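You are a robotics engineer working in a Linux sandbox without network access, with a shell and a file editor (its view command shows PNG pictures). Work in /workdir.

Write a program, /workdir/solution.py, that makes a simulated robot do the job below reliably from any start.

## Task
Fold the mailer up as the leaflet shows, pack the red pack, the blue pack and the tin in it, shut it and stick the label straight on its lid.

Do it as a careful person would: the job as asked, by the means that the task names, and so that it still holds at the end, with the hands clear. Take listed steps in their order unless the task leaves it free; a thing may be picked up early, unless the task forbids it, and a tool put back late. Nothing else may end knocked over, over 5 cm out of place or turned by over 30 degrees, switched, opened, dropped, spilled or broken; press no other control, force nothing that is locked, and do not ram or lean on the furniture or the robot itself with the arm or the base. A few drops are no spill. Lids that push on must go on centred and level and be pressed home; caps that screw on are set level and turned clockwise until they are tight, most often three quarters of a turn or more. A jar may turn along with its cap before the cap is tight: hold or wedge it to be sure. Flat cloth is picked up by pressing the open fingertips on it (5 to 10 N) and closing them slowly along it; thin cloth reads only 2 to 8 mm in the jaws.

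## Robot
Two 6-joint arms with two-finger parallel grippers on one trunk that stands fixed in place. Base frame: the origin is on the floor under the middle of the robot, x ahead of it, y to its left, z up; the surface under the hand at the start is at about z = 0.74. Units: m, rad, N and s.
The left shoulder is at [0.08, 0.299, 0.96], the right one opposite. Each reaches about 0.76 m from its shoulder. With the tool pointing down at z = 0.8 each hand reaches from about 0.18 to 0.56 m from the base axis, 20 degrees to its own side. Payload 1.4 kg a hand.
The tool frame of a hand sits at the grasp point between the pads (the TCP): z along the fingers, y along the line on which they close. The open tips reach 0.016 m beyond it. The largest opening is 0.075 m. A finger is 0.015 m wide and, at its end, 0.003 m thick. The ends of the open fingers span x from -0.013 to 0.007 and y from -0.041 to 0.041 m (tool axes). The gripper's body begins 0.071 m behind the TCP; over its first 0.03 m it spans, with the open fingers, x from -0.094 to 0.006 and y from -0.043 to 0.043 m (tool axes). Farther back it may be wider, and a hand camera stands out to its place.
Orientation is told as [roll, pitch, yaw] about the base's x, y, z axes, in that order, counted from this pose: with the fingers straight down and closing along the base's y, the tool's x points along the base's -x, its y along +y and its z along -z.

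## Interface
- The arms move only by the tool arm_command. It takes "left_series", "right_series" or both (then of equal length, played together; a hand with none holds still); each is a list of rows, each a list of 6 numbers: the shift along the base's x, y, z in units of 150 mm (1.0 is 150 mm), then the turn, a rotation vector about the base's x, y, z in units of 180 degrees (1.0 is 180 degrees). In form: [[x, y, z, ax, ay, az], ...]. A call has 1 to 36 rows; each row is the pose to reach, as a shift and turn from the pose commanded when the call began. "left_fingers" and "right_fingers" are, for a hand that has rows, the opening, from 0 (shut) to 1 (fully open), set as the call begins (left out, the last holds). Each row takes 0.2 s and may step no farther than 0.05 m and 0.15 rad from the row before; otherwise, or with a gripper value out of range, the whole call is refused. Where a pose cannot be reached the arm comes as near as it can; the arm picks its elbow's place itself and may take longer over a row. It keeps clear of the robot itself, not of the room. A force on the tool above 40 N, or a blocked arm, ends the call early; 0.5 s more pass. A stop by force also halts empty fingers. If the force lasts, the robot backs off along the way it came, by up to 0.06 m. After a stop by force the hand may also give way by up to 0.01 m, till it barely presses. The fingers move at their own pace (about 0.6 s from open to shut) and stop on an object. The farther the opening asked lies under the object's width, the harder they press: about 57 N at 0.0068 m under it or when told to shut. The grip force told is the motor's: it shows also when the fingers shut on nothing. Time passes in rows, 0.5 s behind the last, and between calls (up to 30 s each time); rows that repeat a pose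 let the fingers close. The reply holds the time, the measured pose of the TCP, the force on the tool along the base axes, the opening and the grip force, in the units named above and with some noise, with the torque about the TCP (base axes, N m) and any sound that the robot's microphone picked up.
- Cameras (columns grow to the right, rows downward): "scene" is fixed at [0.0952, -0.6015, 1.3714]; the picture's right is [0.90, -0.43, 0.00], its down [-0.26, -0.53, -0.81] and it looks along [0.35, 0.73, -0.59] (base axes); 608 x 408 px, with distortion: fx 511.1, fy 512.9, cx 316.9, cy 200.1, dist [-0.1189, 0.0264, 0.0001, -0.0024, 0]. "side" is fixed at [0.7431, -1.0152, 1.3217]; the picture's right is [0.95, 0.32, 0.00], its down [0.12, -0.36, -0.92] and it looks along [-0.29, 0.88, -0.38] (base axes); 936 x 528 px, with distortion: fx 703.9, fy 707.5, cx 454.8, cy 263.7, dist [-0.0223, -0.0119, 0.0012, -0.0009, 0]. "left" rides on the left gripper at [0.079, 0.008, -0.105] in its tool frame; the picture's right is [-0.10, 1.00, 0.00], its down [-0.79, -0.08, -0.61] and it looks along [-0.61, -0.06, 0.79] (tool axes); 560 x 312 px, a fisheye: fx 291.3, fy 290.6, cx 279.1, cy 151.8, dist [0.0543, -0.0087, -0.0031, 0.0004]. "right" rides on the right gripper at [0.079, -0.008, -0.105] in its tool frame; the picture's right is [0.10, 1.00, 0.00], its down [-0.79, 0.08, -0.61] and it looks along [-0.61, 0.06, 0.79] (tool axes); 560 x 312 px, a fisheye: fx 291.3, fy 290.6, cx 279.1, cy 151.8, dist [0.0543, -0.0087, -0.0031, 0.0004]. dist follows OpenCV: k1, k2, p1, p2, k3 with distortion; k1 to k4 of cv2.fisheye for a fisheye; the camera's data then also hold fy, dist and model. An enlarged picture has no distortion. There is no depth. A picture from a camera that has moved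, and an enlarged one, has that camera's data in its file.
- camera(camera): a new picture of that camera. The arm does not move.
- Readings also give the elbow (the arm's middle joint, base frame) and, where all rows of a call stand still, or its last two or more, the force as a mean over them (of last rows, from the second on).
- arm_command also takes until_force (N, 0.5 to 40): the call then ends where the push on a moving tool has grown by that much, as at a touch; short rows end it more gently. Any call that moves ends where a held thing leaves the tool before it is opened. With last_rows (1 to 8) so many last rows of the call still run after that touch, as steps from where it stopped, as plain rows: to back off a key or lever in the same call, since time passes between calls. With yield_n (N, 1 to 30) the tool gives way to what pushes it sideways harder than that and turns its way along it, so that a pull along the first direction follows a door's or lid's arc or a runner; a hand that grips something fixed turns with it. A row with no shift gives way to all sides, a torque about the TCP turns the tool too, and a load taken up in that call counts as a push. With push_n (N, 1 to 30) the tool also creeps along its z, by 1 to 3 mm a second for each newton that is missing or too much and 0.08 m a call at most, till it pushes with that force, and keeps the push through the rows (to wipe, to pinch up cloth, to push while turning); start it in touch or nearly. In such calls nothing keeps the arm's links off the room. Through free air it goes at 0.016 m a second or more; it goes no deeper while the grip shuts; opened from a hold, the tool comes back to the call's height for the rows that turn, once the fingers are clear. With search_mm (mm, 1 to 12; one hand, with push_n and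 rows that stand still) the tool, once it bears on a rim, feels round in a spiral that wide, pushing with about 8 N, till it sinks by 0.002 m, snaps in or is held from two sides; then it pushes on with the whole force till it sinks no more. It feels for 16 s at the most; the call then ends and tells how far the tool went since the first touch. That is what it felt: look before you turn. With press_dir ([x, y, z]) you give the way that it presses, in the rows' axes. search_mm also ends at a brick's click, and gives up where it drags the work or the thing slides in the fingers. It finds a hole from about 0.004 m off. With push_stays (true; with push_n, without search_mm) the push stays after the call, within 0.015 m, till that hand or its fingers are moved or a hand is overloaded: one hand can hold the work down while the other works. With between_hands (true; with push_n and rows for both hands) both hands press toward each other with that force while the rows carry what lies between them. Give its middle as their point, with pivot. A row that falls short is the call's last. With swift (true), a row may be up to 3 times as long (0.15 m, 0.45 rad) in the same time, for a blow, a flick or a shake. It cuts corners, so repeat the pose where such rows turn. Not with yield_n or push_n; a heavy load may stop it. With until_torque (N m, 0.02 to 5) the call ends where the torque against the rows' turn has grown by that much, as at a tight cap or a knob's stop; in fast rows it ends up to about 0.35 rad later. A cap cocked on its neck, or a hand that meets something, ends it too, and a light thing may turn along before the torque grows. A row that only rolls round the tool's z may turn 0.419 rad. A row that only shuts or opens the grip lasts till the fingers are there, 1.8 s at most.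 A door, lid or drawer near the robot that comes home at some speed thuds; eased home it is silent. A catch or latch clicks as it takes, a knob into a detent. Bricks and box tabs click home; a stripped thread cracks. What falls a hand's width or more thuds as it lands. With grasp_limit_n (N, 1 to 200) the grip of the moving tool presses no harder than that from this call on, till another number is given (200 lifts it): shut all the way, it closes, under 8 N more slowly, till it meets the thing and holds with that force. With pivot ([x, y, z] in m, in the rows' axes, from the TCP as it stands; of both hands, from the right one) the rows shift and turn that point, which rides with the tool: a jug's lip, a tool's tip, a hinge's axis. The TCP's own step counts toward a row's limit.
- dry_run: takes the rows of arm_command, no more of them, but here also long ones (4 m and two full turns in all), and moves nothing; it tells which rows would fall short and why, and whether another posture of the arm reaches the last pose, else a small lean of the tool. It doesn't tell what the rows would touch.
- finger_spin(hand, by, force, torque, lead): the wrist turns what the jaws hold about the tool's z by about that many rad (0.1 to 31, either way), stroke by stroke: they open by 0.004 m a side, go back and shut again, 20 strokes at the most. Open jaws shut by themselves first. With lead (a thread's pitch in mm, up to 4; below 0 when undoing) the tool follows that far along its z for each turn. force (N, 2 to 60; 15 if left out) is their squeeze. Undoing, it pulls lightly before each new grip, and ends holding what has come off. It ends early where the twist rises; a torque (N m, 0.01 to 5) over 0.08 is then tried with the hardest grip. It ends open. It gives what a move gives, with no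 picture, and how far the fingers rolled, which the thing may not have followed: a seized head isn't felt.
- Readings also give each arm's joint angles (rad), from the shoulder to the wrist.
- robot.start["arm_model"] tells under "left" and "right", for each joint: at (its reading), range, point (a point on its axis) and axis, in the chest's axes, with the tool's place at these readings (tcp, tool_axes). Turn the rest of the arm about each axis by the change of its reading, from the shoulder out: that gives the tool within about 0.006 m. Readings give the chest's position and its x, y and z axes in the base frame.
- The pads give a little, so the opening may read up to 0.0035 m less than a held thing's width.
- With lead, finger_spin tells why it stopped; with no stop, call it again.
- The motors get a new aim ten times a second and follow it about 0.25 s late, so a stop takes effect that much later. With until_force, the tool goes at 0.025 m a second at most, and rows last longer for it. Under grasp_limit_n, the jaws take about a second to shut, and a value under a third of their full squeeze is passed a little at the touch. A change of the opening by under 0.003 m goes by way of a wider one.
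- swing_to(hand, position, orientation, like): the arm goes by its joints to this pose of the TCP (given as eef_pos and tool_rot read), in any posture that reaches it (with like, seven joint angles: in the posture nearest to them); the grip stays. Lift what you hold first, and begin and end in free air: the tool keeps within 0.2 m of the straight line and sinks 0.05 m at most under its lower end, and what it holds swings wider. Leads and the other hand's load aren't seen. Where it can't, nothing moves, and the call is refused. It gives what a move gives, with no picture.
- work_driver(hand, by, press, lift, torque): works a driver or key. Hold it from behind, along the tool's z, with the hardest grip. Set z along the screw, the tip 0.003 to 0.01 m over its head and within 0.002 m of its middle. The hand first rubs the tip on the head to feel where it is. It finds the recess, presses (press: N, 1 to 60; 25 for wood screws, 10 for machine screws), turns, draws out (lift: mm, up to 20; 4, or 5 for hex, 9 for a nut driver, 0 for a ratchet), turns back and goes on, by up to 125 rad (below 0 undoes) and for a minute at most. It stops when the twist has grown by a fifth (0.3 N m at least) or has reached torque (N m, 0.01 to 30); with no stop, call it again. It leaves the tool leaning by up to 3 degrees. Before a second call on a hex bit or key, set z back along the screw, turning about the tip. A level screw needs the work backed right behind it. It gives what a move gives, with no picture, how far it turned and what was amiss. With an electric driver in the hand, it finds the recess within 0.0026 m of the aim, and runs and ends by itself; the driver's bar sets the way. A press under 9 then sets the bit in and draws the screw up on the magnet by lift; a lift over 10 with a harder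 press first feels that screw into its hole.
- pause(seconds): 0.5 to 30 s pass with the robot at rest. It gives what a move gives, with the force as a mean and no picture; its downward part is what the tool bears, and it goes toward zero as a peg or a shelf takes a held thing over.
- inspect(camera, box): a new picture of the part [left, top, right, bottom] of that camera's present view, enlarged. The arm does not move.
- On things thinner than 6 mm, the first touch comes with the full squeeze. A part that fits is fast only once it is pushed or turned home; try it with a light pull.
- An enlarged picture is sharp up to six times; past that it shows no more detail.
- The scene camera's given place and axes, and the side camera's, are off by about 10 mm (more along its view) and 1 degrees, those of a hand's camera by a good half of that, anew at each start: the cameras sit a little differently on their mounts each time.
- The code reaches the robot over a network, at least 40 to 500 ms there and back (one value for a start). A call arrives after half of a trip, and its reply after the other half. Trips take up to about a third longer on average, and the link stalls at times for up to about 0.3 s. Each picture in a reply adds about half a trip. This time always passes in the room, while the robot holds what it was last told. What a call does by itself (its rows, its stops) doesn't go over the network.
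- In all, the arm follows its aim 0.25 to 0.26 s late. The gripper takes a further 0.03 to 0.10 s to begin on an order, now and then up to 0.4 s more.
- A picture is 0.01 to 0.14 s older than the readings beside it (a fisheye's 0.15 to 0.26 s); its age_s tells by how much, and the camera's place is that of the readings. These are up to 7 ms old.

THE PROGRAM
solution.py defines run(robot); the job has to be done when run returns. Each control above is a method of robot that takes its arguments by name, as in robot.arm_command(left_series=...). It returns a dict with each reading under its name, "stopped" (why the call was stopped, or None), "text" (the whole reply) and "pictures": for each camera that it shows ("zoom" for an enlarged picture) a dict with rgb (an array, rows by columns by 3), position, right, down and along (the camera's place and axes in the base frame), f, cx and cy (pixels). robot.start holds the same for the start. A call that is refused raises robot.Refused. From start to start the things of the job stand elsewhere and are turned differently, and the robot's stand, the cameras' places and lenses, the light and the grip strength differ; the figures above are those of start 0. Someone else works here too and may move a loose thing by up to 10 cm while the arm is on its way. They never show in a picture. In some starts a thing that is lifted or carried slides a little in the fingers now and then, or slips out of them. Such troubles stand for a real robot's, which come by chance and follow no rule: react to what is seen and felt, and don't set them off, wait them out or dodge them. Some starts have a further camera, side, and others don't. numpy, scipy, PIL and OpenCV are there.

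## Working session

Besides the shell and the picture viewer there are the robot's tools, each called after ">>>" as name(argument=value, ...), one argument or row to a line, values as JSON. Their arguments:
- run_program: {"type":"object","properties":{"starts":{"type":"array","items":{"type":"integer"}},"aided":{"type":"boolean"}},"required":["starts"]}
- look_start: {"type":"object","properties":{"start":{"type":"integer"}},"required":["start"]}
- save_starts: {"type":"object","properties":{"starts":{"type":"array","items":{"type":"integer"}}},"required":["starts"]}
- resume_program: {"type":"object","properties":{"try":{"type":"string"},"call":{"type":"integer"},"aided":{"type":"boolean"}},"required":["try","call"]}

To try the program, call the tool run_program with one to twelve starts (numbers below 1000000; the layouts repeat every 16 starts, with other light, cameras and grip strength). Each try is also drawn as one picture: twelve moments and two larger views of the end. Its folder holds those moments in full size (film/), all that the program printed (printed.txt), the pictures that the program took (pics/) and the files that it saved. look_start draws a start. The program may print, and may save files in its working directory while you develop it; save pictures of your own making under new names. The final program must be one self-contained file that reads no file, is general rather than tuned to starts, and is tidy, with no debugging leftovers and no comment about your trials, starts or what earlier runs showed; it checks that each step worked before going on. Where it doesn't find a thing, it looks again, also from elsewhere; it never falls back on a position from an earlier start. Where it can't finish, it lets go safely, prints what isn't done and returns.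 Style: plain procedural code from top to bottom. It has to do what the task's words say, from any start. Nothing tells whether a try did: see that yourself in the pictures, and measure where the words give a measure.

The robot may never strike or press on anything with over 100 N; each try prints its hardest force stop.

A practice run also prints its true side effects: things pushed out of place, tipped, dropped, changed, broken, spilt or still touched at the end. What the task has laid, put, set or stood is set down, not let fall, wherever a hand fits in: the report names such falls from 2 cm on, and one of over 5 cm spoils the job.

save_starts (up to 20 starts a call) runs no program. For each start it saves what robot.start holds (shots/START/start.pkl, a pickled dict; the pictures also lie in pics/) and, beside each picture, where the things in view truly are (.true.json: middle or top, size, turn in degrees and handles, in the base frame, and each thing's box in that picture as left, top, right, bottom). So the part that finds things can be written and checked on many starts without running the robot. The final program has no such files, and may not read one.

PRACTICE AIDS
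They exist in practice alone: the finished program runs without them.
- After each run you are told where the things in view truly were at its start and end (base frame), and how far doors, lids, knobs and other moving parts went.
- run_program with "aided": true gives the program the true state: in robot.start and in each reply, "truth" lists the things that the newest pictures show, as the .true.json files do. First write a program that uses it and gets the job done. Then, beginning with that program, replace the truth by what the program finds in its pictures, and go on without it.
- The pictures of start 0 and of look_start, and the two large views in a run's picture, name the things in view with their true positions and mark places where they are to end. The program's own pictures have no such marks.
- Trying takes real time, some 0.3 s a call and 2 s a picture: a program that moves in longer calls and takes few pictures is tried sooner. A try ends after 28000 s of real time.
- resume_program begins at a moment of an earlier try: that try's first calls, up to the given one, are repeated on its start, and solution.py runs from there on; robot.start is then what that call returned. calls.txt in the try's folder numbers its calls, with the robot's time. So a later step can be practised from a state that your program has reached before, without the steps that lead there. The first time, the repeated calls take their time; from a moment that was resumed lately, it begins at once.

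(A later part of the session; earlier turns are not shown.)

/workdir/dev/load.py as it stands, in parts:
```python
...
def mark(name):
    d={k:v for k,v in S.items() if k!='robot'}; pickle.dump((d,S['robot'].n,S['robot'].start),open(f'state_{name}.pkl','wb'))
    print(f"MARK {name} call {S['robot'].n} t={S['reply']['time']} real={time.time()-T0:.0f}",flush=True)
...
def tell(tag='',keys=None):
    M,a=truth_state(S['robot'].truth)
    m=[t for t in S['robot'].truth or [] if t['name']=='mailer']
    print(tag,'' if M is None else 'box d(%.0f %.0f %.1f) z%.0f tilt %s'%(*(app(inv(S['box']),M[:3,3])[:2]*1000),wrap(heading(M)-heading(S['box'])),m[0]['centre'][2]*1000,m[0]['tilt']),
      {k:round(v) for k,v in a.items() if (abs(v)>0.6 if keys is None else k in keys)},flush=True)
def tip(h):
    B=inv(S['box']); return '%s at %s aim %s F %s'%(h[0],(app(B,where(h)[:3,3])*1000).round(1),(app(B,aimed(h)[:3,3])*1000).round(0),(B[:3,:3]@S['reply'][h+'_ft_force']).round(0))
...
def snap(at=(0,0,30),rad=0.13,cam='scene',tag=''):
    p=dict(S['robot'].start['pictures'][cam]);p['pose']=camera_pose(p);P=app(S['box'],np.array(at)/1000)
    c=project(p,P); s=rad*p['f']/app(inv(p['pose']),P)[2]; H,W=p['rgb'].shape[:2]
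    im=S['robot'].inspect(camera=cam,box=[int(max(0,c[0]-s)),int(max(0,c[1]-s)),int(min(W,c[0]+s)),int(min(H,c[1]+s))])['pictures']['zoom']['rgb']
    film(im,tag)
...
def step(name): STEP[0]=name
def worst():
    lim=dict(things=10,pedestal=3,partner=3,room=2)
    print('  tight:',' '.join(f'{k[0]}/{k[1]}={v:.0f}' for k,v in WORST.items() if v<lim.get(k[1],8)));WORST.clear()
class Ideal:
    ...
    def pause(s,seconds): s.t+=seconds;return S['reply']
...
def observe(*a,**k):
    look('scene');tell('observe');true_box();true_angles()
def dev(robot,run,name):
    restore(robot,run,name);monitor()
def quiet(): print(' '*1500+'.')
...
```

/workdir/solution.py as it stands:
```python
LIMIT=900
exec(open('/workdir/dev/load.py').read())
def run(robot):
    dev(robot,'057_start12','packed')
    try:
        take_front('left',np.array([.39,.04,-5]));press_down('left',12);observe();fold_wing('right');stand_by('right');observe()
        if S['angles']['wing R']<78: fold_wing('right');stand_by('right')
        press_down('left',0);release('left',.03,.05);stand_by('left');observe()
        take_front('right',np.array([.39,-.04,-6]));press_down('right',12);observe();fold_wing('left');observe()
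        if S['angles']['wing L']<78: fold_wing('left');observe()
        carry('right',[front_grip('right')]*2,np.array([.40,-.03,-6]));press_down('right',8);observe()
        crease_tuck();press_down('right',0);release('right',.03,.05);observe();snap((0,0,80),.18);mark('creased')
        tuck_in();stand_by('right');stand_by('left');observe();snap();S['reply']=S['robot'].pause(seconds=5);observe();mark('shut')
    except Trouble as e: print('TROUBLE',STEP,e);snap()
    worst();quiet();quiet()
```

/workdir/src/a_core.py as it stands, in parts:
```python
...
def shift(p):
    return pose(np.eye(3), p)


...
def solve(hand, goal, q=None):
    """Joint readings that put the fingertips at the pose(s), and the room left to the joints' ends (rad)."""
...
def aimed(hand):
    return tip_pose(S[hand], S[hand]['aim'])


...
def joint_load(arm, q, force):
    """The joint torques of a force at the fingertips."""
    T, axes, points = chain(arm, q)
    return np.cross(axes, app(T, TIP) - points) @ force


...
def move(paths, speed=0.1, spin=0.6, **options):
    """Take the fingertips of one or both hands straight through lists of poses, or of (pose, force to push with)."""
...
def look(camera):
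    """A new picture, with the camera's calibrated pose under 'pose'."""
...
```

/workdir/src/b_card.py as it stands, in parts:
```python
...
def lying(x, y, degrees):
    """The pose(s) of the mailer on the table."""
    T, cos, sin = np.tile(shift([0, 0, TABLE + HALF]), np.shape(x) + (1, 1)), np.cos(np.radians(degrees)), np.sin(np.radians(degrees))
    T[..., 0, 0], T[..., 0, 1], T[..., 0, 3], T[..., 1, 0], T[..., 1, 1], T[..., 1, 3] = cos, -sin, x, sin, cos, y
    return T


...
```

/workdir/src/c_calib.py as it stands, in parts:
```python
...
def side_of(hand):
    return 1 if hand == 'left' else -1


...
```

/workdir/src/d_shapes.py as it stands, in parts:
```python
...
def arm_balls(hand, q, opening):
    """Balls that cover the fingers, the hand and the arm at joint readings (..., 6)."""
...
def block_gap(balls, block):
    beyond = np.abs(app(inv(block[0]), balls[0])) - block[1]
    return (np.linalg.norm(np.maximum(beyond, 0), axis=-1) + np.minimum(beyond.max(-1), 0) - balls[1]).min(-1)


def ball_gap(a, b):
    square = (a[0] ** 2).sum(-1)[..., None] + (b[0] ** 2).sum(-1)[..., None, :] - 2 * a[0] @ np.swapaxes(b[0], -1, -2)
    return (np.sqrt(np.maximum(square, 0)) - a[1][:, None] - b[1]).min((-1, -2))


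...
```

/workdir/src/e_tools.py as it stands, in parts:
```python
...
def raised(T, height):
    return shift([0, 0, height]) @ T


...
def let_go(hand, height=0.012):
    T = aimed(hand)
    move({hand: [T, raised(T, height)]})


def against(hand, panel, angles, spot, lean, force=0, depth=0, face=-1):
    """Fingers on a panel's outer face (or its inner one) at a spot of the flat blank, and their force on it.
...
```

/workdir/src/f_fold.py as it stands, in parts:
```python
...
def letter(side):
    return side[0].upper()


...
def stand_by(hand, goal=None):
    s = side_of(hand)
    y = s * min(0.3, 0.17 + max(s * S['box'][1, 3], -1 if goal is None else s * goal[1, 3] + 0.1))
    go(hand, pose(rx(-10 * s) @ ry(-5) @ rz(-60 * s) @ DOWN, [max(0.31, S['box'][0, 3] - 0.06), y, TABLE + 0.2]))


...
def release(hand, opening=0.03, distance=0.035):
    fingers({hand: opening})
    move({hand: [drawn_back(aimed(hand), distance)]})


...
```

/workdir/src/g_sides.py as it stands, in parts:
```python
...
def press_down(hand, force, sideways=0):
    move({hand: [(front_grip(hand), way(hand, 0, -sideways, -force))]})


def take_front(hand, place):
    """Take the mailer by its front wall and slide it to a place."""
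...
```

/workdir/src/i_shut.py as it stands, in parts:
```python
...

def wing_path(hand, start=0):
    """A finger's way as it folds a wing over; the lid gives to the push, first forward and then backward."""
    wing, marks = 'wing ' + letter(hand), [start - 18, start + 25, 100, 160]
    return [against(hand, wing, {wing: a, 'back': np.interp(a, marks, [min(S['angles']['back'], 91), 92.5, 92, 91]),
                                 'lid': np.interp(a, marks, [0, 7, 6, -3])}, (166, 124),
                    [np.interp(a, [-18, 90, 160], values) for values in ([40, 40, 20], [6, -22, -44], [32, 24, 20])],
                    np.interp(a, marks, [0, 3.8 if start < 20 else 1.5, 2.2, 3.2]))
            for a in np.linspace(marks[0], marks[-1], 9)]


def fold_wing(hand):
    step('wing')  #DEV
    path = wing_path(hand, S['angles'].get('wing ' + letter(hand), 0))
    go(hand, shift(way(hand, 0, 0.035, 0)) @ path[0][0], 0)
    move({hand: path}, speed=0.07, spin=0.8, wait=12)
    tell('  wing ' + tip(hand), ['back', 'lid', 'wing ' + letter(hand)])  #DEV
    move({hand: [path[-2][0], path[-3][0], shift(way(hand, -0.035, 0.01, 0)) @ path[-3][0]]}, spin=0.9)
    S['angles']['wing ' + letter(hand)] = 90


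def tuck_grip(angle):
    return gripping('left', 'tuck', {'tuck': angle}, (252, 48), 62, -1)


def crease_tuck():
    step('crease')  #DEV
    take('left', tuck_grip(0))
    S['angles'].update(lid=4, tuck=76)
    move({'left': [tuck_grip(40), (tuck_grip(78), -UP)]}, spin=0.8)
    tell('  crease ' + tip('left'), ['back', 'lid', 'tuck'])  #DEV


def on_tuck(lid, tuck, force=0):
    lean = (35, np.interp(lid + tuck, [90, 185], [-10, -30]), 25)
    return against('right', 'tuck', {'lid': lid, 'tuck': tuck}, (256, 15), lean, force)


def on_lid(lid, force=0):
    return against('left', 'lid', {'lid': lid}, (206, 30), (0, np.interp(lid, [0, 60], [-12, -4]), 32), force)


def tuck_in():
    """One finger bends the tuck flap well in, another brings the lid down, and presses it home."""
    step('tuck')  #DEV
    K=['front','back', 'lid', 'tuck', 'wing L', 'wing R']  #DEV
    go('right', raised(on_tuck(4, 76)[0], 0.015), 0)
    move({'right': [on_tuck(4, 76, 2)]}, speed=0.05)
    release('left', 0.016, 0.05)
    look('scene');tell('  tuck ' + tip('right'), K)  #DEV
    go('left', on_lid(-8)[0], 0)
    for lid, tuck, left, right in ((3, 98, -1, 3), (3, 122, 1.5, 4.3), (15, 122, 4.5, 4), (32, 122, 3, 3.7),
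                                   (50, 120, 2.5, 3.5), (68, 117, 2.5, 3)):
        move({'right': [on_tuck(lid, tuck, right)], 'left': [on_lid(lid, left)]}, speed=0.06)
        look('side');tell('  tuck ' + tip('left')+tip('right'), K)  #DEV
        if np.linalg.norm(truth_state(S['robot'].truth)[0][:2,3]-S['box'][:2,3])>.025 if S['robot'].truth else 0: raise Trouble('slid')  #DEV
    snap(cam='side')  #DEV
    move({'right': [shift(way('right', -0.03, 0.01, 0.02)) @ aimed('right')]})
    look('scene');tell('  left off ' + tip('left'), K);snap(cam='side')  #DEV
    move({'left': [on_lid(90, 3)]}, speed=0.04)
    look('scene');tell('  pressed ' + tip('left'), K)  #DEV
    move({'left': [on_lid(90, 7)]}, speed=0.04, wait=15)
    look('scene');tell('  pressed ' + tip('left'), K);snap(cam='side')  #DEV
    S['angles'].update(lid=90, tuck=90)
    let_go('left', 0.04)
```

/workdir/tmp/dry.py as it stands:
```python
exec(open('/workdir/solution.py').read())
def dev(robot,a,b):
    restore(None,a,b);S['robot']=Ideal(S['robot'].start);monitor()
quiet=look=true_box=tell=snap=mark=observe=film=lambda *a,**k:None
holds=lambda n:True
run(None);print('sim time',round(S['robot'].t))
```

```bash
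cd /workdir; ./log 45
```

```text
 carried l at [-59.5 44.4 25.7] aim [-56 44 27] F [1 -0 -1] box d(-6 -1 1.1) {front:91 back:87 wing L:1 inner R:99}
observe box d(-7 -1 0.8) {front:91 back:87 wing L:1 inner R:99}
 wing r at [39.5 -56.7 106.3] aim [39 -49 110] F [-2 -2 -0] box d(-2 3 0.9) {lid:-5 wing R:151 back:90}
observe box d(-2 3 0.8) {front:90 back:90 lid:-1 wing L:1 wing R:85}
observe box d(-3 2 1.3) {wing L:1 wing R:85 back:89}
 carried r at [-58.9 -38.9 28.8] aim [-57 -44 27] F [-1 2 1] box d(-6 9 1.0) z743 tilt 1 {front:90 back:90 lid:-1 wing R:85}
observe box d(-6 9 1.0) z743 tilt 1 {front:90 back:90 lid:-1 wing R:85}
 wing l at [40 56.3 107.1] aim [39 49 110] F [-1 1 1] box d(1 -1 -0.4) {lid:-5 wing L:141 back:90}
observe box d(1 -1 -0.4) {front:90 wing L:79 wing R:85 back:88}
observe box d(-5 6 1.2) {front:90 wing L:79 wing R:85 back:88}
 crease l at [23.9 48.7 172.8] aim [26 48 172] F [-1 1 2] box d(-2 3 0.4) {lid:4 tuck:76 back:90}
observe box d(-2 3 0.4) {front:90 lid:4 tuck:76 wing L:79 wing R:85 back:90}
MARK creased call 315 t=683.3 real=135
 tuck r at [15.3 -15.9 174.7] aim [17 -15 175] F [1 -2 5] box d(-1 2 0.6) {back:90 lid:5 tuck:77 wing L:79 wing R:85}
 tuck l at [64.4 32.7 148.1] aim [59 30 150] F [2 -0 1]r at [18.1 -15.7 170.7] aim [18 -15 164] F [1 -0 6] box d(-1 2 0.6) {back:90 lid:4 tuck:87 wing L:79 wing R:85}
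 tuck l at [63.2 32.1 148.7] aim [59 30 150] F [5 0 1]r at [21.2 -16.9 156.8] aim [22 -15 152] F [-1 -0 5] box d(-1 2 0.6) {back:90 lid:4 tuck:116 wing L:79 wing R:85}
 tuck l at [39.5 30.1 144.3] aim [40 30 148] F [2 0 -0]r at [5 -17.3 146.9] aim [3 -15 143] F [-0 -0 5] box d(-1 2 0.6) {front:90 back:90 lid:14 tuck:122 wing L:79 wing R:85}
 tuck l at [23.9 29 138.2] aim [14 30 139] F [5 -1 1]r at [-11.9 -16 133.7] aim [-21 -15 124] F [-1 -1 4] box d(-1 2 0.6) {front:90 back:91 lid:24 tuck:125 wing L:80 wing R:85}
 tuck l at [8.2 29.7 122.2] aim [-10 30 122] F [5 0 2]r at [-27.2 -13.4 110.2] aim [-39 -15 97] F [-2 -0 4] box d(-14 6 11.6) {front:90 back:91 lid:28 tuck:135 wing L:82 wing R:85}
 tuck l at [-23.5 34.8 89.5] aim [-27 30 97] F [1 1 1]r at [-33.5 -20.3 70.4] aim [-49 -15 66] F [-0 -0 1] box d(-53 -11 43.6) {front:90 back:91 lid:12 tuck:102 wing L:79 wing R:85}
TROUBLE [tuck] slid
 tight:
03:30
```

```bash
cd /workdir; python3 - <<'E'
s=open('src/i_shut.py').read()
s=s.replace("100, 160]\n","100, 168]\n").replace("[0, 7, 6, -3]","[0, 7, 4, -6]").replace("[-18, 90, 160]","[-18, 90, 168]").replace("[6, -22, -44]","[6, -22, -46]").replace("2.2, 3.2]","2.2, 3.4]").replace("92.5, 92, 91]","92.5, 92, 90]")
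s=s.replace("(256, 15)","(256, 0)").replace("(206, 30)","(206, 8)").replace("(32, 122, 3, 3.7)","(32, 120, 4, 3.7)").replace("(50, 120, 2.5, 3.5)","(50, 118, 3, 3.3)")
open('src/i_shut.py','w').write(s)
E
sed -i 's/<78/<87/' solution.py; python3 tmp/dry.py | cut -c1-300
```

```text
  tight: tuck r/partner=-8 tuck l/partner=-13
sim time 115
```

```bash
cd /workdir; python3 - <<'E'
exec(open('tmp/t1.py').read().split('B=[')[0])
S['box']=lying(.40,-.03,-6)
def told(h,st):
    q,r=solve(h,st[0]);return q+joint_load(S[h],q,st[1])/STIFFNESS,r
for yl,ol,ul in((0,32,206),(0,38,200),(-20,38,200),(20,38,195),(0,42,190)):
  for yr,orr in((35,25),(35,35),(15,35),(0,35),(-45,38)):
    o=[];rr=9;pp=9
    for lid,tuck,fl,fr in((3,98,0,3),(15,122,4.5,4),(32,120,4,3.7),(68,117,2.5,3)):
        L,r1=told('left',against('left','lid',{'lid':lid},(ul,8),(yl,np.interp(lid,[0,60],[-12,-4]),ol),fl))
        R,r2=told('right',against('right','tuck',{'lid':lid,'tuck':tuck},(256,0),(yr,np.interp(lid+tuck,[90,185],[-10,-30]),orr),fr))
        b=arm_balls('right',R,0);o.append(round(1000*ball_gap(arm_balls('left',L,0),b)));rr=min(rr,r1,r2);pp=min(pp,block_gap((b[0][:-10],b[1][:-10]),PEDESTAL))
    print(yl,ol,ul,'|',yr,orr,o,round(float(rr),2),round(pp*1000))
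E
```

```text
0 32 206 | 35 25 [35, 7, 10, 10] 0.56 71
0 32 206 | 35 35 [35, 8, 11, 12] 0.47 69
0 32 206 | 15 35 [33, 9, 11, 13] 0.52 54
0 32 206 | 0 35 [32, 9, 12, 13] 0.56 50
0 32 206 | -45 38 [16, 9, 11, 10] 0.59 63
0 38 200 | 35 25 [36, 8, 10, 9] 0.56 71
0 38 200 | 35 35 [36, 8, 10, 11] 0.47 69
0 38 200 | 15 35 [35, 9, 11, 11] 0.52 54
0 38 200 | 0 35 [34, 9, 11, 12] 0.56 50
0 38 200 | -45 38 [28, 11, 13, 11] 0.59 63
-20 38 200 | 35 25 [36, 9, 11, 10] 0.56 71
-20 38 200 | 35 35 [37, 10, 11, 12] 0.47 69
-20 38 200 | 15 35 [35, 10, 12, 12] 0.52 54
-20 38 200 | 0 35 [34, 11, 13, 13] 0.56 50
-20 38 200 | -45 38 [19, 9, 11, 10] 0.59 63
20 38 195 | 35 25 [34, 10, 11, 9] 0.56 71
20 38 195 | 35 35 [37, 10, 12, 9] 0.47 69
20 38 195 | 15 35 [36, 11, 12, 10] 0.52 54
20 38 195 | 0 35 [35, 11, 12, 11] 0.56 50
20 38 195 | -45 38 [36, 11, 13, 8] 0.59 63
0 42 190 | 35 25 [38, 13, 15, 11] 0.56 71
0 42 190 | 35 35 [38, 14, 15, 11] 0.47 69
0 42 190 | 15 35 [37, 14, 16, 13] 0.52 54
0 42 190 | 0 35 [37, 15, 16, 12] 0.56 50
0 42 190 | -45 38 [38, 15, 16, 10] 0.59 63
```

```bash
cd /workdir; sed -i "s/(256, 0)/(256, 3)/; s/(206, 8)/(204, 11)/; s/\[-10, -30\]), 25)/[-10, -30]), 32)/; s/lean = (35,/lean = (25,/" src/i_shut.py
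```

```text
(no output)
```

>>> resume_program(
  try="057_start12",
  call=275,
  aided=true,
)

```text
start 12: the program ran to its end; ended at 753 s after 78 calls; force stops 0; side effects: none; picture: runs/062_start12/film.png
truly, at the start (base frame, m): mailer middle [0.352, 0.043, 0.741], turned -74.0 degrees; red pack middle [0.355, 0.411, 0.751], turned -101.0 degrees; mailer inside top [0.356, 0.044, 0.743], turned -74.0 degrees; blue pack middle [0.44, 0.308, 0.751], turned 23.0 degrees; tin middle [0.558, 0.309, 0.75], turned 139.0 degrees; label middle [0.511, -0.24, 0.815], turned -55.0 degrees; mailer right front ear middle [0.304, -0.093, 0.741], turned to -0.0 degrees (shut 90.0, open 0.0); mailer front wall middle [0.27, 0.02, 0.741], turned to 0.0 degrees (shut 90.0, open 0.0); mailer right outer wall middle [0.387, -0.077, 0.741], turned to -0.0 degrees (shut 90.0, open 0.0); mailer right wall top middle [0.396, -0.108, 0.741], turned to 0.0 degrees (shut 90.0, open 0.0); mailer right inner wall middle [0.404, -0.139, 0.741], turned to 0.0 degrees (shut 90.0, open 0.0); mailer left inner wall middle [0.3, 0.225, 0.741], turned to 0.0 degrees (shut 90.0, open 0.0); mailer left wall top middle [0.309, 0.194, 0.741], turned to 0.0 degrees (shut 90.0, open 0.0); mailer left front ear middle [0.239, 0.133, 0.741], turned to -0.0 degrees (shut 90.0, open 0.0); mailer left outer wall middle [0.318, 0.163, 0.741], turned to -0.0 degrees (shut 90.0, open 0.0); mailer right back ear middle [0.465, -0.046, 0.741], turned to 0.0 degrees (shut 90.0, open 0.0)
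truly, at the end (base frame, m): mailer middle [0.325, -0.044, 0.741], turned -51.0 degrees; red pack middle [0.355, -0.079, 0.754], turned -143.0 degrees; mailer inside top [0.328, -0.042, 0.743], turned -51.0 degrees; blue pack middle [0.297, 0.008, 0.754], turned 40.0 degrees; tin middle [0.335, -0.027, 0.753], turned 171.0 degrees; label middle [0.511, -0.24, 0.815], turned -55.0 degrees; mailer left lid wing middle [0.29, 0.04, 0.85], turned to 81.9 degrees (shut 90.0, open 0.0); mailer right lid wing middle [0.4, -0.095, 0.85], turned to 84.8 degrees (shut 90.0, open 0.0); mailer tuck flap middle [0.334, -0.037, 0.911], turned to 68.6 degrees (shut 90.0, open 0.0); mailer right wall top middle [0.384, -0.116, 0.8], turned to 80.5 degrees (shut 90.0, open 0.0); mailer lid middle [0.362, -0.015, 0.853], turned to 13.0 degrees (shut 90.0, open 0.0); mailer right inner wall middle [0.381, -0.113, 0.772], turned to 98.7 degrees (shut 90.0, open 0.0); mailer right outer wall middle [0.386, -0.119, 0.771], turned to 89.6 degrees (shut 90.0, open 0.0); mailer left wall top middle [0.267, 0.028, 0.8], turned to 87.2 degrees (shut 90.0, open 0.0); mailer right back ear middle [0.409, -0.096, 0.77], turned to 89.5 degrees (shut 90.0, open 0.0); mailer front wall middle [0.281, -0.08, 0.77], turned to 90.4 degrees (shut 90.0, open 0.0)
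truly, parts that move: mailer right front ear turns from 90 (shut) to 0 (open) degrees: -0 at the start, -0 to 89.5 on the way, 89.5 at the end; mailer front wall turns from 90 (shut) to 0 (open) degrees: 0 at the start, 0 to 90.6 on the way, 90.4 at the end; mailer right outer wall turns from 90 (shut) to 0 (open) degrees: -0 at the start, -0 to 89.6 on the way, 89.6 at the end; mailer right wall top turns from 90 (shut) to 0 (open) degrees: 0 at the start, 0 to 80.5 on the way, 80.5 at the end; mailer right inner wall turns from 90 (shut) to 0 (open) degrees: 0 at the start, 0 to 98.8 on the way, 98.7 at the end; mailer left inner wall turns from 90 (shut) to 0 (open) degrees: 0 at the start, 0 to 98 on the way, 92 at the end; mailer left wall top turns from 90 (shut) to 0 (open) degrees: 0 at the start, 0 to 88.2 on the way, 87.2 at the end; mailer left front ear turns from 90 (shut) to 0 (open) degrees: -0 at the start, -0 to -0 on the way, -0 at the end
                                                                                                                                                                                                                                                                                                                                                                                                                                                                                                                                                                                                                                                                                                                                                                                                                                                                                                                                                                                                                                    .
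                                                                                                                                                                                                                                                                                                                                                                                                                                                                                                                                                                                                                                                                                                                                                                                                                                                                                                                                                                                                                                                                                                                                                                                                                                                                                                                                                                                                                                                                                                                                                            .
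```

```bash
cd /workdir; ./log 45
```

```text
 carried l at [-59.7 43.6 26.5] aim [-56 44 27] F [2 -2 -1] box d(-6 -1 1.1) {front:91 back:87 wing L:1 inner R:99}
observe box d(-7 -1 0.8) {front:91 back:87 wing L:1 inner R:99}
 wing r at [51.5 -57.4 106.8] aim [49 -47 110] F [-1 -2 0] box d(-3 3 0.6) {lid:-5 wing R:151 back:84}
observe box d(-3 3 0.4) {front:90 back:83 lid:-1 wing L:1 inner R:99}
observe box d(-2 2 1.1) {wing L:1 wing R:85 back:82}
 carried r at [-58.9 -40.5 28.9] aim [-57 -44 27] F [1 1 -0] box d(-6 6 1.0) {front:90 back:83 lid:-1 wing R:85}
observe box d(-6 6 1.0) {front:90 back:83 lid:-1 wing R:85}
 wing l at [51.4 56.1 108.3] aim [49 47 111] F [-2 1 0] box d(-1 2 0.0) {lid:-5 wing L:146 back:83}
observe box d(-1 2 0.0) {front:90 back:83 wing L:82 inner R:99}
 wing l at [45.4 41.9 111.6] aim [49 47 111] F [-3 -0 2] box d(-2 3 1.2) {back:83 lid:-14 wing L:122}
observe box d(-2 3 0.8) {front:90 lid:-1 wing L:82 back:83}
observe box d(-3 4 0.9) {front:90 lid:-1 wing L:82 back:83}
 crease l at [38.1 48.1 175.1] aim [42 48 174] F [-1 2 3] box d(-2 3 0.7) {lid:7 tuck:74 back:83}
observe box d(-2 3 0.7) {front:90 lid:7 tuck:74 wing L:82 wing R:85 back:83}
MARK creased call 319 t=694.6 real=214
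 tuck r at [35.8 -2.2 178.8] aim [38 -3 180] F [1 -2 5] box d(-2 3 0.6) {back:83 lid:7 tuck:74 wing L:82 wing R:85}
 tuck l at [80.7 12.8 144.2] aim [76 11 147] F [3 -1 0]r at [38.3 -2 174.6] aim [38 -3 168] F [2 0 5] box d(-2 3 0.6) {back:83 lid:6 tuck:83 wing L:82 wing R:85}
 tuck l at [83.4 10.9 145.2] aim [76 11 147] F [5 1 1]r at [42.1 -1.6 168.3] aim [39 -3 155] F [-2 -2 8] box d(-2 3 0.6) {back:83 lid:4 tuck:98 wing L:82 wing R:85}
 tuck l at [59.4 10.8 143.3] aim [57 11 147] F [4 2 -1]r at [22.9 -2.1 159.8] aim [19 -3 148] F [-2 -2 7] box d(-2 3 0.6) {back:83 lid:15 tuck:107 wing L:82 wing R:85}
 tuck l at [37.6 8 137.5] aim [31 11 142] F [6 -0 0]r at [1.8 -1.3 147.3] aim [-6 -3 133] F [-2 -1 7] box d(-2 3 0.6) {front:90 back:86 lid:25 tuck:118 wing L:82 wing R:85}
 tuck l at [25.7 6.5 129.8] aim [6 11 127] F [5 -0 2]r at [-15.6 3.5 125.9] aim [-28 -3 108] F [-0 -1 4] box d(-2 4 0.6) {front:90 back:86 lid:34 tuck:123 wing L:82 wing R:85}
 tuck l at [22.9 5.9 118.3] aim [-13 11 105] F [6 1 3]r at [-18.7 6.6 105.7] aim [-41 -3 78] F [-4 -3 8] box d(-7 5 1.6) {front:90 back:86 lid:35 tuck:137 wing L:83 wing R:85}
 left off l at [-3.1 8.9 110.4] aim [-13 11 105] F [2 1 2] box d(-40 -2 13.6) {front:90 back:88 lid:29 tuck:108 wing L:82 wing R:85}
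 pressed l at [-21.7 18.9 59.1] aim [-25 11 71] F [1 1 1] box d(-74 -15 33.6) {front:90 back:88 lid:9 tuck:108 wing L:82 wing R:85}
 pressed l at [-27.9 24.1 47 ] aim [-25 11 71] F [2 1 1] box d(-76 -17 36.6) {front:90 back:88 lid:8 tuck:101 wing L:82 wing R:85}
observe box d(-72 -22 44.6) {lid:13 tuck:69 wing L:82 wing R:85 back:88 front:90}
observe box d(0 3 0.6) {front:90 lid:13 tuck:69 wing L:82 wing R:85 back:88}
MARK shut call 353 t=751.9 real=329
 tight:tuck r/partner=-2 tuck l/partner=-9
03:37
```

```bash
cd /workdir; python3 - <<'E'
s=open('src/i_shut.py').read()
a=s.index('def wing_path');b=s.index("def tuck_grip")
s=s[:a]+'''def wing_path(hand, start=0):
    """One finger of the open hand folds a wing over, so that the other comes to lie behind the lid."""
    wing, marks = 'wing ' + letter(hand), [start - 18, start + 25, 115, 138]
    path = [against(hand, wing, {wing: a, 'back': np.interp(a, marks, [min(S['angles']['back'], 91), 92.5, 92, 91]),
                                 'lid': np.interp(a, marks, [0, 7, 2, -2])}, (166, 123),
                    (np.interp(a, [0, 100], [70, 90]), np.interp(a, [0, 138], [-5, 0]), 42),
                    np.interp(a, marks, [0, 3.8 if start < 20 else 1.5, 2.2, 2.5]))
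            for a in np.linspace(marks[0], marks[-1], 8)]
    return [(T @ shift([0, -0.03 * side_of(hand), 0]), force) for T, force in path]


def fold_wing(hand):
    step('wing')  #DEV
    path = wing_path(hand, S['angles'].get('wing ' + letter(hand), 0))
    go(hand, shift(way(hand, 0, 0.035, 0)) @ path[0][0], 0.058)
    move({hand: path}, speed=0.07, spin=0.8)
    tell('  wing ' + tip(hand), ['back', 'lid', 'wing ' + letter(hand)])  #DEV
    S[hand]['opening'] = 0.009
    move({hand: [at(hand, 52, 59, 108, 90, 0, 42)]}, speed=0.02, wait=16)
    look(hand);tell('  wing %.1f ' % (S['reply'][hand + '_width'] * 1000) + tip(hand), ['back', 'lid', 'wing ' + letter(hand)])  #DEV
    S[hand]['opening'] = 0.075
    move({hand: [aimed(hand), at(hand, 32, 62, 108, 90, 0, 42), at(hand, 32, 115, 125, 90, 0, 42)]})
    S['angles']['wing ' + letter(hand)] = 92


'''+s[b:]
open('src/i_shut.py','w').write(s)
E
python3 tmp/dry.py | cut -c1-300; python3 - <<'E'
exec(open('tmp/t1.py').read().split('B=[')[0])
for x in(.35,.38,.41):
  for y in(-.1,-.04,.02):
    o=[]
    for a in(-20,-10,0,10):
        S['box']=lying(x,y,a);P=[p[0] for p in wing_path('left')];P=[shift(way('left', 0, 0.035, 0))@P[0]]+P+[at('left', 32, 115, 125, 90, 0, 42)];q,r=solve('left',P);o.append('%5.2f@%d'%(r.min(),r.argmin()))
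    print(x,y,*o)
print(app(inv(S['box']),[p[:3,3] for p in P])*1000)
E
```

```text
  tight: wing r/room=0 tuck r/partner=-1 tuck l/partner=-8
sim time 117
0.35 -0.1  0.31@8  0.09@8 -0.14@8 -0.63@7
0.35 -0.04  0.37@0  0.26@8  0.03@8 -0.19@8
0.35 0.02  0.26@0  0.45@8  0.24@8  0.02@8
0.38 -0.1 -0.82@0  0.13@8 -0.10@8 -0.54@7
0.38 -0.04  0.02@0  0.29@8  0.07@8 -0.16@8
0.38 0.02 -0.00@0  0.47@0  0.26@8  0.04@8
0.41 -0.1 -2.92@0  0.16@8 -0.06@8 -0.28@8
0.41 -0.04 -2.52@0  0.32@8  0.09@8 -0.13@8
0.41 0.02 -2.27@0  0.33@0  0.28@8  0.05@8
[[ 98.81 148.77 118.46]
 [ 98.81 113.77 118.46]
 [ 80.79 117.6  117.86]
 [ 62.76 117.34 113.42]
 [ 51.62 111.68 110.25]
 [ 43.63 101.18 108.03]
 [ 40.74  87.77 106.71]
 [ 43.51  73.51 107.14]
 [ 56.01  59.59 110.01]
 [ 32.   115.   125.  ]]
```

```bash
cd /workdir; cat > solution.py <<'E'
LIMIT=900
exec(open('/workdir/dev/load.py').read())
def run(robot):
    dev(robot,'057_start12','packed')
    try:
        take_front('left',np.array([.40,.0,4]));press_down('left',12);observe();fold_wing('right');stand_by('right')
        press_down('left',0);release('left',.03,.05);stand_by('left');observe()
        take_front('right',np.array([.405,-.02,-7]));press_down('right',12);observe();fold_wing('left');observe()
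        crease_tuck();press_down('right',0);release('right',.03,.05);observe();mark('creased')
        tuck_in();stand_by('right');stand_by('left');observe();snap();S['reply']=S['robot'].pause(seconds=5);observe();mark('shut')
    except Trouble as e: print('TROUBLE',STEP,e);snap()
    worst();quiet();quiet()
E
python3 tmp/dry.py | cut -c1-300
```

```text
  tight: tuck r/partner=-1 tuck l/partner=-8
sim time 114
```

>>> resume_program(
  try="057_start12",
  call=275,
  aided=true,
)

```text
start 12: the program ran to its end; ended at 742 s after 73 calls; force stops 0; side effects: none; picture: runs/063_start12/film.png
truly, at the start (base frame, m): mailer middle [0.352, 0.043, 0.741], turned -74.0 degrees; red pack middle [0.355, 0.411, 0.751], turned -101.0 degrees; mailer inside top [0.356, 0.044, 0.743], turned -74.0 degrees; blue pack middle [0.44, 0.308, 0.751], turned 23.0 degrees; tin middle [0.558, 0.309, 0.75], turned 139.0 degrees; label middle [0.511, -0.24, 0.815], turned -55.0 degrees; mailer right front ear middle [0.304, -0.093, 0.741], turned to -0.0 degrees (shut 90.0, open 0.0); mailer front wall middle [0.27, 0.02, 0.741], turned to 0.0 degrees (shut 90.0, open 0.0); mailer right outer wall middle [0.387, -0.077, 0.741], turned to -0.0 degrees (shut 90.0, open 0.0); mailer right wall top middle [0.396, -0.108, 0.741], turned to 0.0 degrees (shut 90.0, open 0.0); mailer right inner wall middle [0.404, -0.139, 0.741], turned to 0.0 degrees (shut 90.0, open 0.0); mailer left inner wall middle [0.3, 0.225, 0.741], turned to 0.0 degrees (shut 90.0, open 0.0); mailer left wall top middle [0.309, 0.194, 0.741], turned to 0.0 degrees (shut 90.0, open 0.0); mailer left front ear middle [0.239, 0.133, 0.741], turned to -0.0 degrees (shut 90.0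, open 0.0); mailer left outer wall middle [0.318, 0.163, 0.741], turned to -0.0 degrees (shut 90.0, open 0.0); mailer right back ear middle [0.465, -0.046, 0.741], turned to 0.0 degrees (shut 90.0, open 0.0)
truly, at the end (base frame, m): mailer middle [0.404, -0.004, 0.741], turned -91.0 degrees; red pack middle [0.407, -0.048, 0.754], turned 175.0 degrees; mailer inside top [0.408, -0.004, 0.743], turned -91.0 degrees; blue pack middle [0.417, 0.055, 0.754], turned -3.0 degrees; tin middle [0.421, 0.008, 0.753], turned 134.0 degrees; label middle [0.511, -0.24, 0.815], turned -55.0 degrees; mailer left lid wing middle [0.406, 0.078, 0.823], turned to 97.2 degrees (shut 90.0, open 0.0); mailer right lid wing middle [0.403, -0.086, 0.823], turned to 96.2 degrees (shut 90.0, open 0.0); mailer left wall top middle [0.406, 0.089, 0.8], turned to 81.3 degrees (shut 90.0, open 0.0); mailer tuck flap middle [0.356, -0.003, 0.866], turned to 64.1 degrees (shut 90.0, open 0.0); mailer right wall top middle [0.402, -0.096, 0.8], turned to 80.5 degrees (shut 90.0, open 0.0); mailer left outer wall middle [0.406, 0.092, 0.771], turned to 89.6 degrees (shut 90.0, open 0.0); mailer left inner wall middle [0.406, 0.085, 0.772], turned to 97.9 degrees (shut 90.0, open 0.0); mailer right outer wall middle [0.402, -0.099, 0.771], turned to 89.6 degrees (shut 90.0, open 0.0); mailer right inner wall middle [0.403, -0.092, 0.772], turned to 98.7 degrees (shut 90.0, open 0.0); mailer lid middle [0.42, -0.004, 0.838], turned to 44.9 degrees (shut 90.0, open 0.0)
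truly, parts that move: mailer right front ear turns from 90 (shut) to 0 (open) degrees: -0 at the start, -0 to 89.5 on the way, 89.5 at the end; mailer front wall turns from 90 (shut) to 0 (open) degrees: 0 at the start, 0 to 90.6 on the way, 89.7 at the end; mailer right outer wall turns from 90 (shut) to 0 (open) degrees: -0 at the start, -0 to 89.6 on the way, 89.6 at the end; mailer right wall top turns from 90 (shut) to 0 (open) degrees: 0 at the start, 0 to 80.5 on the way, 80.5 at the end; mailer right inner wall turns from 90 (shut) to 0 (open) degrees: 0 at the start, 0 to 98.8 on the way, 98.7 at the end; mailer left inner wall turns from 90 (shut) to 0 (open) degrees: 0 at the start, 0 to 98 on the way, 97.9 at the end; mailer left wall top turns from 90 (shut) to 0 (open) degrees: 0 at the start, 0 to 81.3 on the way, 81.3 at the end; mailer left front ear turns from 90 (shut) to 0 (open) degrees: -0 at the start, -0 to -0 on the way, -0 at the end
                                                                                                                                                                                                                                                                                                                                                                                                                                                                                                                                                                                                                                                                                                                                                                                                                                                                                                                                                                                                                                    .
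                                                                                                                                                                                                                                                                                                                                                                                                                                                                                                                                                                                                                                                                                                                                                                                                                                                                                                                                                                                                                                                                                                                                                                                                                                                                                                                                                                                                                                                                                                                                                            .
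```

```bash
cd /workdir; ./log 45
```

```text
 carried l at [-59.3 44.8 26.8] aim [-56 44 27] F [-1 1 -0] box d(-4 2 0.8) {front:91 back:87 wing L:1 inner R:99}
observe box d(-3 0 0.8) {front:91 back:87 wing L:1 inner R:99}
 wing r at [54 -58.8 109.1] aim [56 -60 110] F [-3 -1 -1] box d(-2 3 0.8) {lid:-3 wing R:135 back:91}
 wing 8.8 r at [54.9 -58.2 110.2] aim [52 -59 108] F [2 -0 0] box d(-2 3 0.8) {lid:3 wing R:168 back:88}
observe box d(-2 2 0.9) {wing L:1 wing R:96 back:88}
 carried r at [-56 -42.6 27.3] aim [-57 -44 27] F [1 1 1] box d(-2 7 2.0) {front:90 back:88 wing R:96}
observe box d(-1 6 1.0) tilt 1 {front:90 back:88 wing R:96}
 wing l at [54 59.4 109.8] aim [56 60 110] F [-4 1 -1] box d(-2 3 0.6) {lid:-4 wing L:133 back:91}
 wing 8.9 l at [49.8 58.2 105.3] aim [52 59 108] F [3 0 0] box d(-2 3 0.6) {lid:2 wing L:169 back:91}
observe box d(-2 3 0.3) {front:89 wing L:97 back:91}
 crease l at [16.1 48.7 171.8] aim [18 48 170] F [-1 2 4] box d(-2 3 0.9) {lid:5 tuck:76 back:91}
observe box d(-2 3 0.9) {front:90 lid:5 tuck:76 wing L:97 wing R:96 back:91}
MARK creased call 314 t=684.0 real=185
 tuck r at [11.7 -3 173.4] aim [14 -3 175] F [0 -1 4] box d(-0 4 0.6) {back:91 lid:7 tuck:74 wing L:96 wing R:96}
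 tuck l at [61.4 14.1 147.6] aim [56 11 148] F [4 1 0]r at [15.4 -2.6 171.5] aim [15 -3 164] F [1 -1 6] box d(-0 4 0.6) {back:91 lid:6 tuck:80 wing L:96 wing R:96}
 tuck l at [60 13.8 145.7] aim [56 11 148] F [4 -0 0]r at [19.5 -3.2 162.9] aim [18 -3 152] F [-1 -2 7] box d(-0 4 0.6) {back:91 lid:4 tuck:103 wing L:96 wing R:96}
 tuck l at [39.5 10.5 141.6] aim [37 11 146] F [6 0 1]r at [3.2 -3.6 151.7] aim [-1 -3 142] F [-0 -2 5] box d(-0 4 0.6) {front:90 back:91 lid:15 tuck:112 wing L:96 wing R:96}
 tuck l at [13.6 9.5 129.9] aim [12 11 137] F [6 0 1]r at [-23.7 -3.7 129.9] aim [-24 -3 123] F [-2 -1 4] box d(-0 4 0.6) {front:90 back:91 lid:34 tuck:115 wing L:96 wing R:96}
 tuck l at [-7.6 9.6 115.8] aim [-10 11 119] F [3 -0 2]r at [-41.4 -8.9 90.2] aim [-42 -3 96] F [-2 -0 0] box d(12 7 6.6) {front:90 back:91 lid:55 tuck:98 wing L:96 wing R:96}
 tuck l at [-20.3 9.9 93.9] aim [-27 11 94] F [1 -1 2]r at [-43.8 -8.1 63.2] aim [-51 -3 64] F [-1 1 2] box d(18 9 9.6) {front:90 lid:70 tuck:89 wing L:96 wing R:96 back:91}
 left off l at [-21.4 10.1 93 ] aim [-27 11 94] F [1 1 1] box d(17 9 9.6) {front:90 back:91 lid:71 tuck:64 wing L:96 wing R:96}
 pressed l at [-23.5 6.6 86.7] aim [-34 11 59] F [1 6 15] box d(17 5 9.6) {front:90 back:91 lid:74 tuck:64 wing L:97 wing R:96}
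 pressed l at [-24.1 6.3 85.8] aim [-34 11 59] F [-1 5 17] box d(17 5 9.6) {front:90 back:91 lid:74 tuck:64 wing L:102 wing R:96}
observe box d(-4 13 5.4) {tuck:64 wing L:97 wing R:96 back:136 front:89}
observe box d(-2 3 0.6) {lid:45 tuck:64 wing L:97 wing R:96 back:91}
MARK shut call 348 t=741.0 real=297
 tight:tuck r/partner=-0 tuck l/partner=-7
03:43
```

```bash
cd /workdir; python3 - <<'E'
s=open('src/i_shut.py').read()
a=s.index('def on_tuck')
s=s[:a].replace("= 0.009\n","= 0.0115\n")+'''def on_tuck(lid, tuck, force=0):
    lean = (25, np.interp(lid + tuck, [90, 185], [-10, -30]), 32)
    return against('right', 'tuck', {'lid': lid, 'tuck': tuck}, (260, 0), lean, force)


def on_lid(hand, lid, lever, force=0, v=6):
    return against(hand, 'lid', {'lid': lid}, (114 + lever, v), (0, np.interp(lid, [0, 60], [-12, -4]), 32), force)


def steer(lever, *states):
    """Take the lid and its tuck flap through (their angles, the pushes on them) with a finger on each."""
    for lid, tuck, left, right in states:  #DEV
        move({'right': [on_tuck(lid, tuck, right)], 'left': [on_lid('left', lid, lever, left)]}, speed=0.06)  #DEV
        look('side');tell('  tuck ' + tip('left')+tip('right'), K)  #DEV

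K=['front','back', 'lid', 'tuck', 'wing L', 'wing R']  #DEV

def tuck_in():
    """One finger bends the tuck flap well in, another brings the lid down, and presses it home."""
    step('tuck')  #DEV
    go('right', raised(on_tuck(4, 76)[0], 0.015), 0)
    move({'right': [on_tuck(4, 76, 2)]}, speed=0.05)
    release('left', 0.016, 0.05)
    go('left', on_lid('left', -8, 90)[0], 0)
    steer(90, (4, 105, 0.5, 4), (16, 110, 4, 4), (38, 105, 3, 3), (26, 80, 0, 1.3))
    move({'left': [on_lid('left', 16, 90), on_lid('left', 10, 48)]})
    steer(48, (34, 98, 3, 2.7), (48, 117, 4, 3.7), (67, 116, 4, 3.4))
    snap(cam='side')  #DEV
    move({'right': [on_tuck(70, 100), shift(way('right', -0.025, 0.01, 0.025)) @ aimed('right')],
          'left': [on_lid('left', 72, 48, 4), on_lid('left', 88, 48, 5)]}, speed=0.06)
    look('side');tell('  right off ' + tip('left'), K);snap(cam='side')  #DEV
    T = on_lid('right', 90, 98, v=30)[0]
    move({'right': [raised(T, 0.04), (T, -UP), (T, -4 * UP)]}, speed=0.06, wait=15)
    look('side');tell('  pressed ' + tip('right'), K);snap(cam='side')  #DEV
    S['angles'].update(lid=90, tuck=90)
    let_go('left', 0.04)
    let_go('right', 0.04)
'''
open('src/i_shut.py','w').write(s)
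E
python3 tmp/dry.py | cut -c1-300
```

```text
  tight: tuck r/partner=-3 tuck l/partner=-4
sim time 118
```

>>> resume_program(
  try="057_start12",
  call=275,
  aided=true,
)

```text
start 12: the program ran to its end; ended at 746 s after 74 calls; force stops 0; side effects: none; picture: runs/064_start12/film.png
truly, at the start (base frame, m): mailer middle [0.352, 0.043, 0.741], turned -74.0 degrees; red pack middle [0.355, 0.411, 0.751], turned -101.0 degrees; mailer inside top [0.356, 0.044, 0.743], turned -74.0 degrees; blue pack middle [0.44, 0.308, 0.751], turned 23.0 degrees; tin middle [0.558, 0.309, 0.75], turned 139.0 degrees; label middle [0.511, -0.24, 0.815], turned -55.0 degrees; mailer right front ear middle [0.304, -0.093, 0.741], turned to -0.0 degrees (shut 90.0, open 0.0); mailer front wall middle [0.27, 0.02, 0.741], turned to 0.0 degrees (shut 90.0, open 0.0); mailer right outer wall middle [0.387, -0.077, 0.741], turned to -0.0 degrees (shut 90.0, open 0.0); mailer right wall top middle [0.396, -0.108, 0.741], turned to 0.0 degrees (shut 90.0, open 0.0); mailer right inner wall middle [0.404, -0.139, 0.741], turned to 0.0 degrees (shut 90.0, open 0.0); mailer left inner wall middle [0.3, 0.225, 0.741], turned to 0.0 degrees (shut 90.0, open 0.0); mailer left wall top middle [0.309, 0.194, 0.741], turned to 0.0 degrees (shut 90.0, open 0.0); mailer left front ear middle [0.239, 0.133, 0.741], turned to -0.0 degrees (shut 90.0, open 0.0); mailer left outer wall middle [0.318, 0.163, 0.741], turned to -0.0 degrees (shut 90.0, open 0.0); mailer right back ear middle [0.465, -0.046, 0.741], turned to 0.0 degrees (shut 90.0, open 0.0)
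truly, at the end (base frame, m): mailer middle [0.424, -0.016, 0.741], turned -91.0 degrees; red pack middle [0.424, -0.06, 0.754], turned 176.0 degrees; mailer inside top [0.428, -0.016, 0.743], turned -91.0 degrees; blue pack middle [0.436, 0.042, 0.754], turned 3.0 degrees; tin middle [0.441, -0.008, 0.753], turned 132.0 degrees; label middle [0.511, -0.24, 0.815], turned -55.0 degrees; mailer right lid wing middle [0.419, -0.099, 0.815], turned to 93.9 degrees (shut 90.0, open 0.0); mailer left lid wing middle [0.423, 0.067, 0.814], turned to 93.0 degrees (shut 90.0, open 0.0); mailer right wall top middle [0.422, -0.109, 0.8], turned to 80.5 degrees (shut 90.0, open 0.0); mailer left wall top middle [0.426, 0.076, 0.8], turned to 81.4 degrees (shut 90.0, open 0.0); mailer tuck flap middle [0.365, -0.015, 0.859], turned to 44.9 degrees (shut 90.0, open 0.0); mailer right front ear middle [0.39, -0.108, 0.769], turned to 89.5 degrees (shut 90.0, open 0.0); mailer right outer wall middle [0.422, -0.112, 0.771], turned to 89.6 degrees (shut 90.0, open 0.0); mailer right inner wall middle [0.422, -0.105, 0.772], turned to 98.7 degrees (shut 90.0, open 0.0); mailer left outer wall middle [0.426, 0.08, 0.771], turned to 89.6 degrees (shut 90.0, open 0.0); mailer left inner wall middle [0.426, 0.073, 0.772], turned to 97.8 degrees (shut 90.0, open 0.0)
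truly, parts that move: mailer right front ear turns from 90 (shut) to 0 (open) degrees: -0 at the start, -0 to 89.5 on the way, 89.5 at the end; mailer front wall turns from 90 (shut) to 0 (open) degrees: 0 at the start, 0 to 90.7 on the way, 89.4 at the end; mailer right outer wall turns from 90 (shut) to 0 (open) degrees: -0 at the start, -0 to 89.6 on the way, 89.6 at the end; mailer right wall top turns from 90 (shut) to 0 (open) degrees: 0 at the start, 0 to 80.5 on the way, 80.5 at the end; mailer right inner wall turns from 90 (shut) to 0 (open) degrees: 0 at the start, 0 to 98.8 on the way, 98.7 at the end; mailer left inner wall turns from 90 (shut) to 0 (open) degrees: 0 at the start, 0 to 98 on the way, 97.8 at the end; mailer left wall top turns from 90 (shut) to 0 (open) degrees: 0 at the start, 0 to 81.4 on the way, 81.4 at the end; mailer left front ear turns from 90 (shut) to 0 (open) degrees: -0 at the start, -0 to -0 on the way, -0 at the end
                                                                                                                                                                                                                                                                                                                                                                                                                                                                                                                                                                                                                                                                                                                                                                                                                                                                                                                                                                                                                                    .
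                                                                                                                                                                                                                                                                                                                                                                                                                                                                                                                                                                                                                                                                                                                                                                                                                                                                                                                                                                                                                                                                                                                                                                                                                                                                                                                                                                                                                                                                                                                                                            .
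```

```bash
cd /workdir; ./log 22
```

```text
observe box d(-1 3 0.8) {wing L:1 wing R:94 back:88}
 carried r at [-54 -41.4 28.5] aim [-57 -44 27] F [3 1 0] box d(0 6 1.0) z743 tilt 1 {front:91 back:88 wing R:94}
observe box d(0 6 1.0) z743 tilt 2 {front:91 back:88 wing R:94}
 wing l at [54.3 59.6 109.1] aim [56 60 110] F [-3 1 0] box d(-1 2 0.6) {lid:-3 wing L:131 back:91}
 wing 11.8 l at [53.7 58.7 109 ] aim [52 59 108] F [3 2 0] box d(-1 2 0.6) {lid:1 wing L:162 back:89}
observe box d(-1 2 0.2) {front:88 wing L:94  back:89}
 crease l at [20.5 48.8 171.9] aim [23 48 171] F [-2 0 3] box d(-2 3 1.0) {lid:7 tuck:75 back:89}
observe box d(-2 3 1.0) {front:89 lid:7 tuck:75 wing L:94  wing R:94 back:89}
MARK creased call 314 t=684.3 real=182
 tuck l at [62.8 6.6 145.7] aim [60 6 148] F [6 -1 1]r at [19.1 0.4 169.5] aim [16 -0 160] F [1 -2 7] box d(-1 3 0.6) {back:89 lid:6 tuck:86 wing L:93 wing R:94}
 tuck l at [39.9 6.1 140.9] aim [41 6 146] F [4 -0 0]r at [-0.5 0.1 155.4] aim [-4 -0 147] F [-1 -1 6] box d(-1 3 0.6) {front:89 back:89 lid:17 tuck:100 wing L:93 wing R:94}
 tuck l at [3.4 3.9 126.7] aim [9 6 134] F [4 -2 1]r at [-36.9 -1 122.2] aim [-35 -0 120] F [-1 1 2] box d(4 4 1.6) {front:89 back:89 lid:46 tuck:88 wing L:93 wing R:94}
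 tuck l at [24.8 9.4 139.9] aim [26 6 142] F [-4 -0 -0]r at [-26.6 -1.8 148.2] aim [-25 -0 151] F [-1 -1 -0] box d(4 4 1.6) {front:89 back:89 lid:34 tuck:66 wing L:93 wing R:94}
 tuck l at [36.2 3.4 96 ] aim [37 6 102] F [5 -1 0]r at [-36.7 -1.2 129.7] aim [-33 -0 129] F [0 1 3] box d(4 4 1.6) {front:89 back:89 lid:44 tuck:77 wing L:93 wing R:94}
 tuck l at [25.3 2.7 89.4] aim [27 6 95] F [2 -0 2]r at [-42.4 -3.1 94.5] aim [-39 -0 99] F [-3 -0 3] box d(13 4 3.6) {front:89 back:89 lid:62 tuck:84 wing L:93 wing R:94}
 tuck l at [19.3 3.8 74.6] aim [16 6 82] F [1 -1 2]r at [-46.4 -2.7 64.5] aim [-48 -0 66] F [-2 -0 2] box d(16 4 4.6) {front:89 back:89 lid:78 tuck:75 wing L:93 wing R:94}
 right off l at [13 4.5 63.7] aim [10 6 64] F [0 2 8] box d(15 5 4.6) {front:89 back:91 lid:86 tuck:45 wing L:93 wing R:94}
 pressed r at [-44.6 -30.9 64.1] aim [-40 -30 62] F [-0 -1 7] box d(15 5 4.6) {front:89 back:91 lid:86 tuck:39 wing L:93 wing R:94}
observe box d(15 4 5.4) {tuck:45 wing L:93 wing R:94 back:145 front:89}
observe box d(-2 3 0.6) {tuck:45 wing L:93 wing R:94 back:145 front:89}
MARK shut call 349 t=745.4 real=305
 tight:tuck r/partner=-3 tuck l/partner=-4
03:51
```

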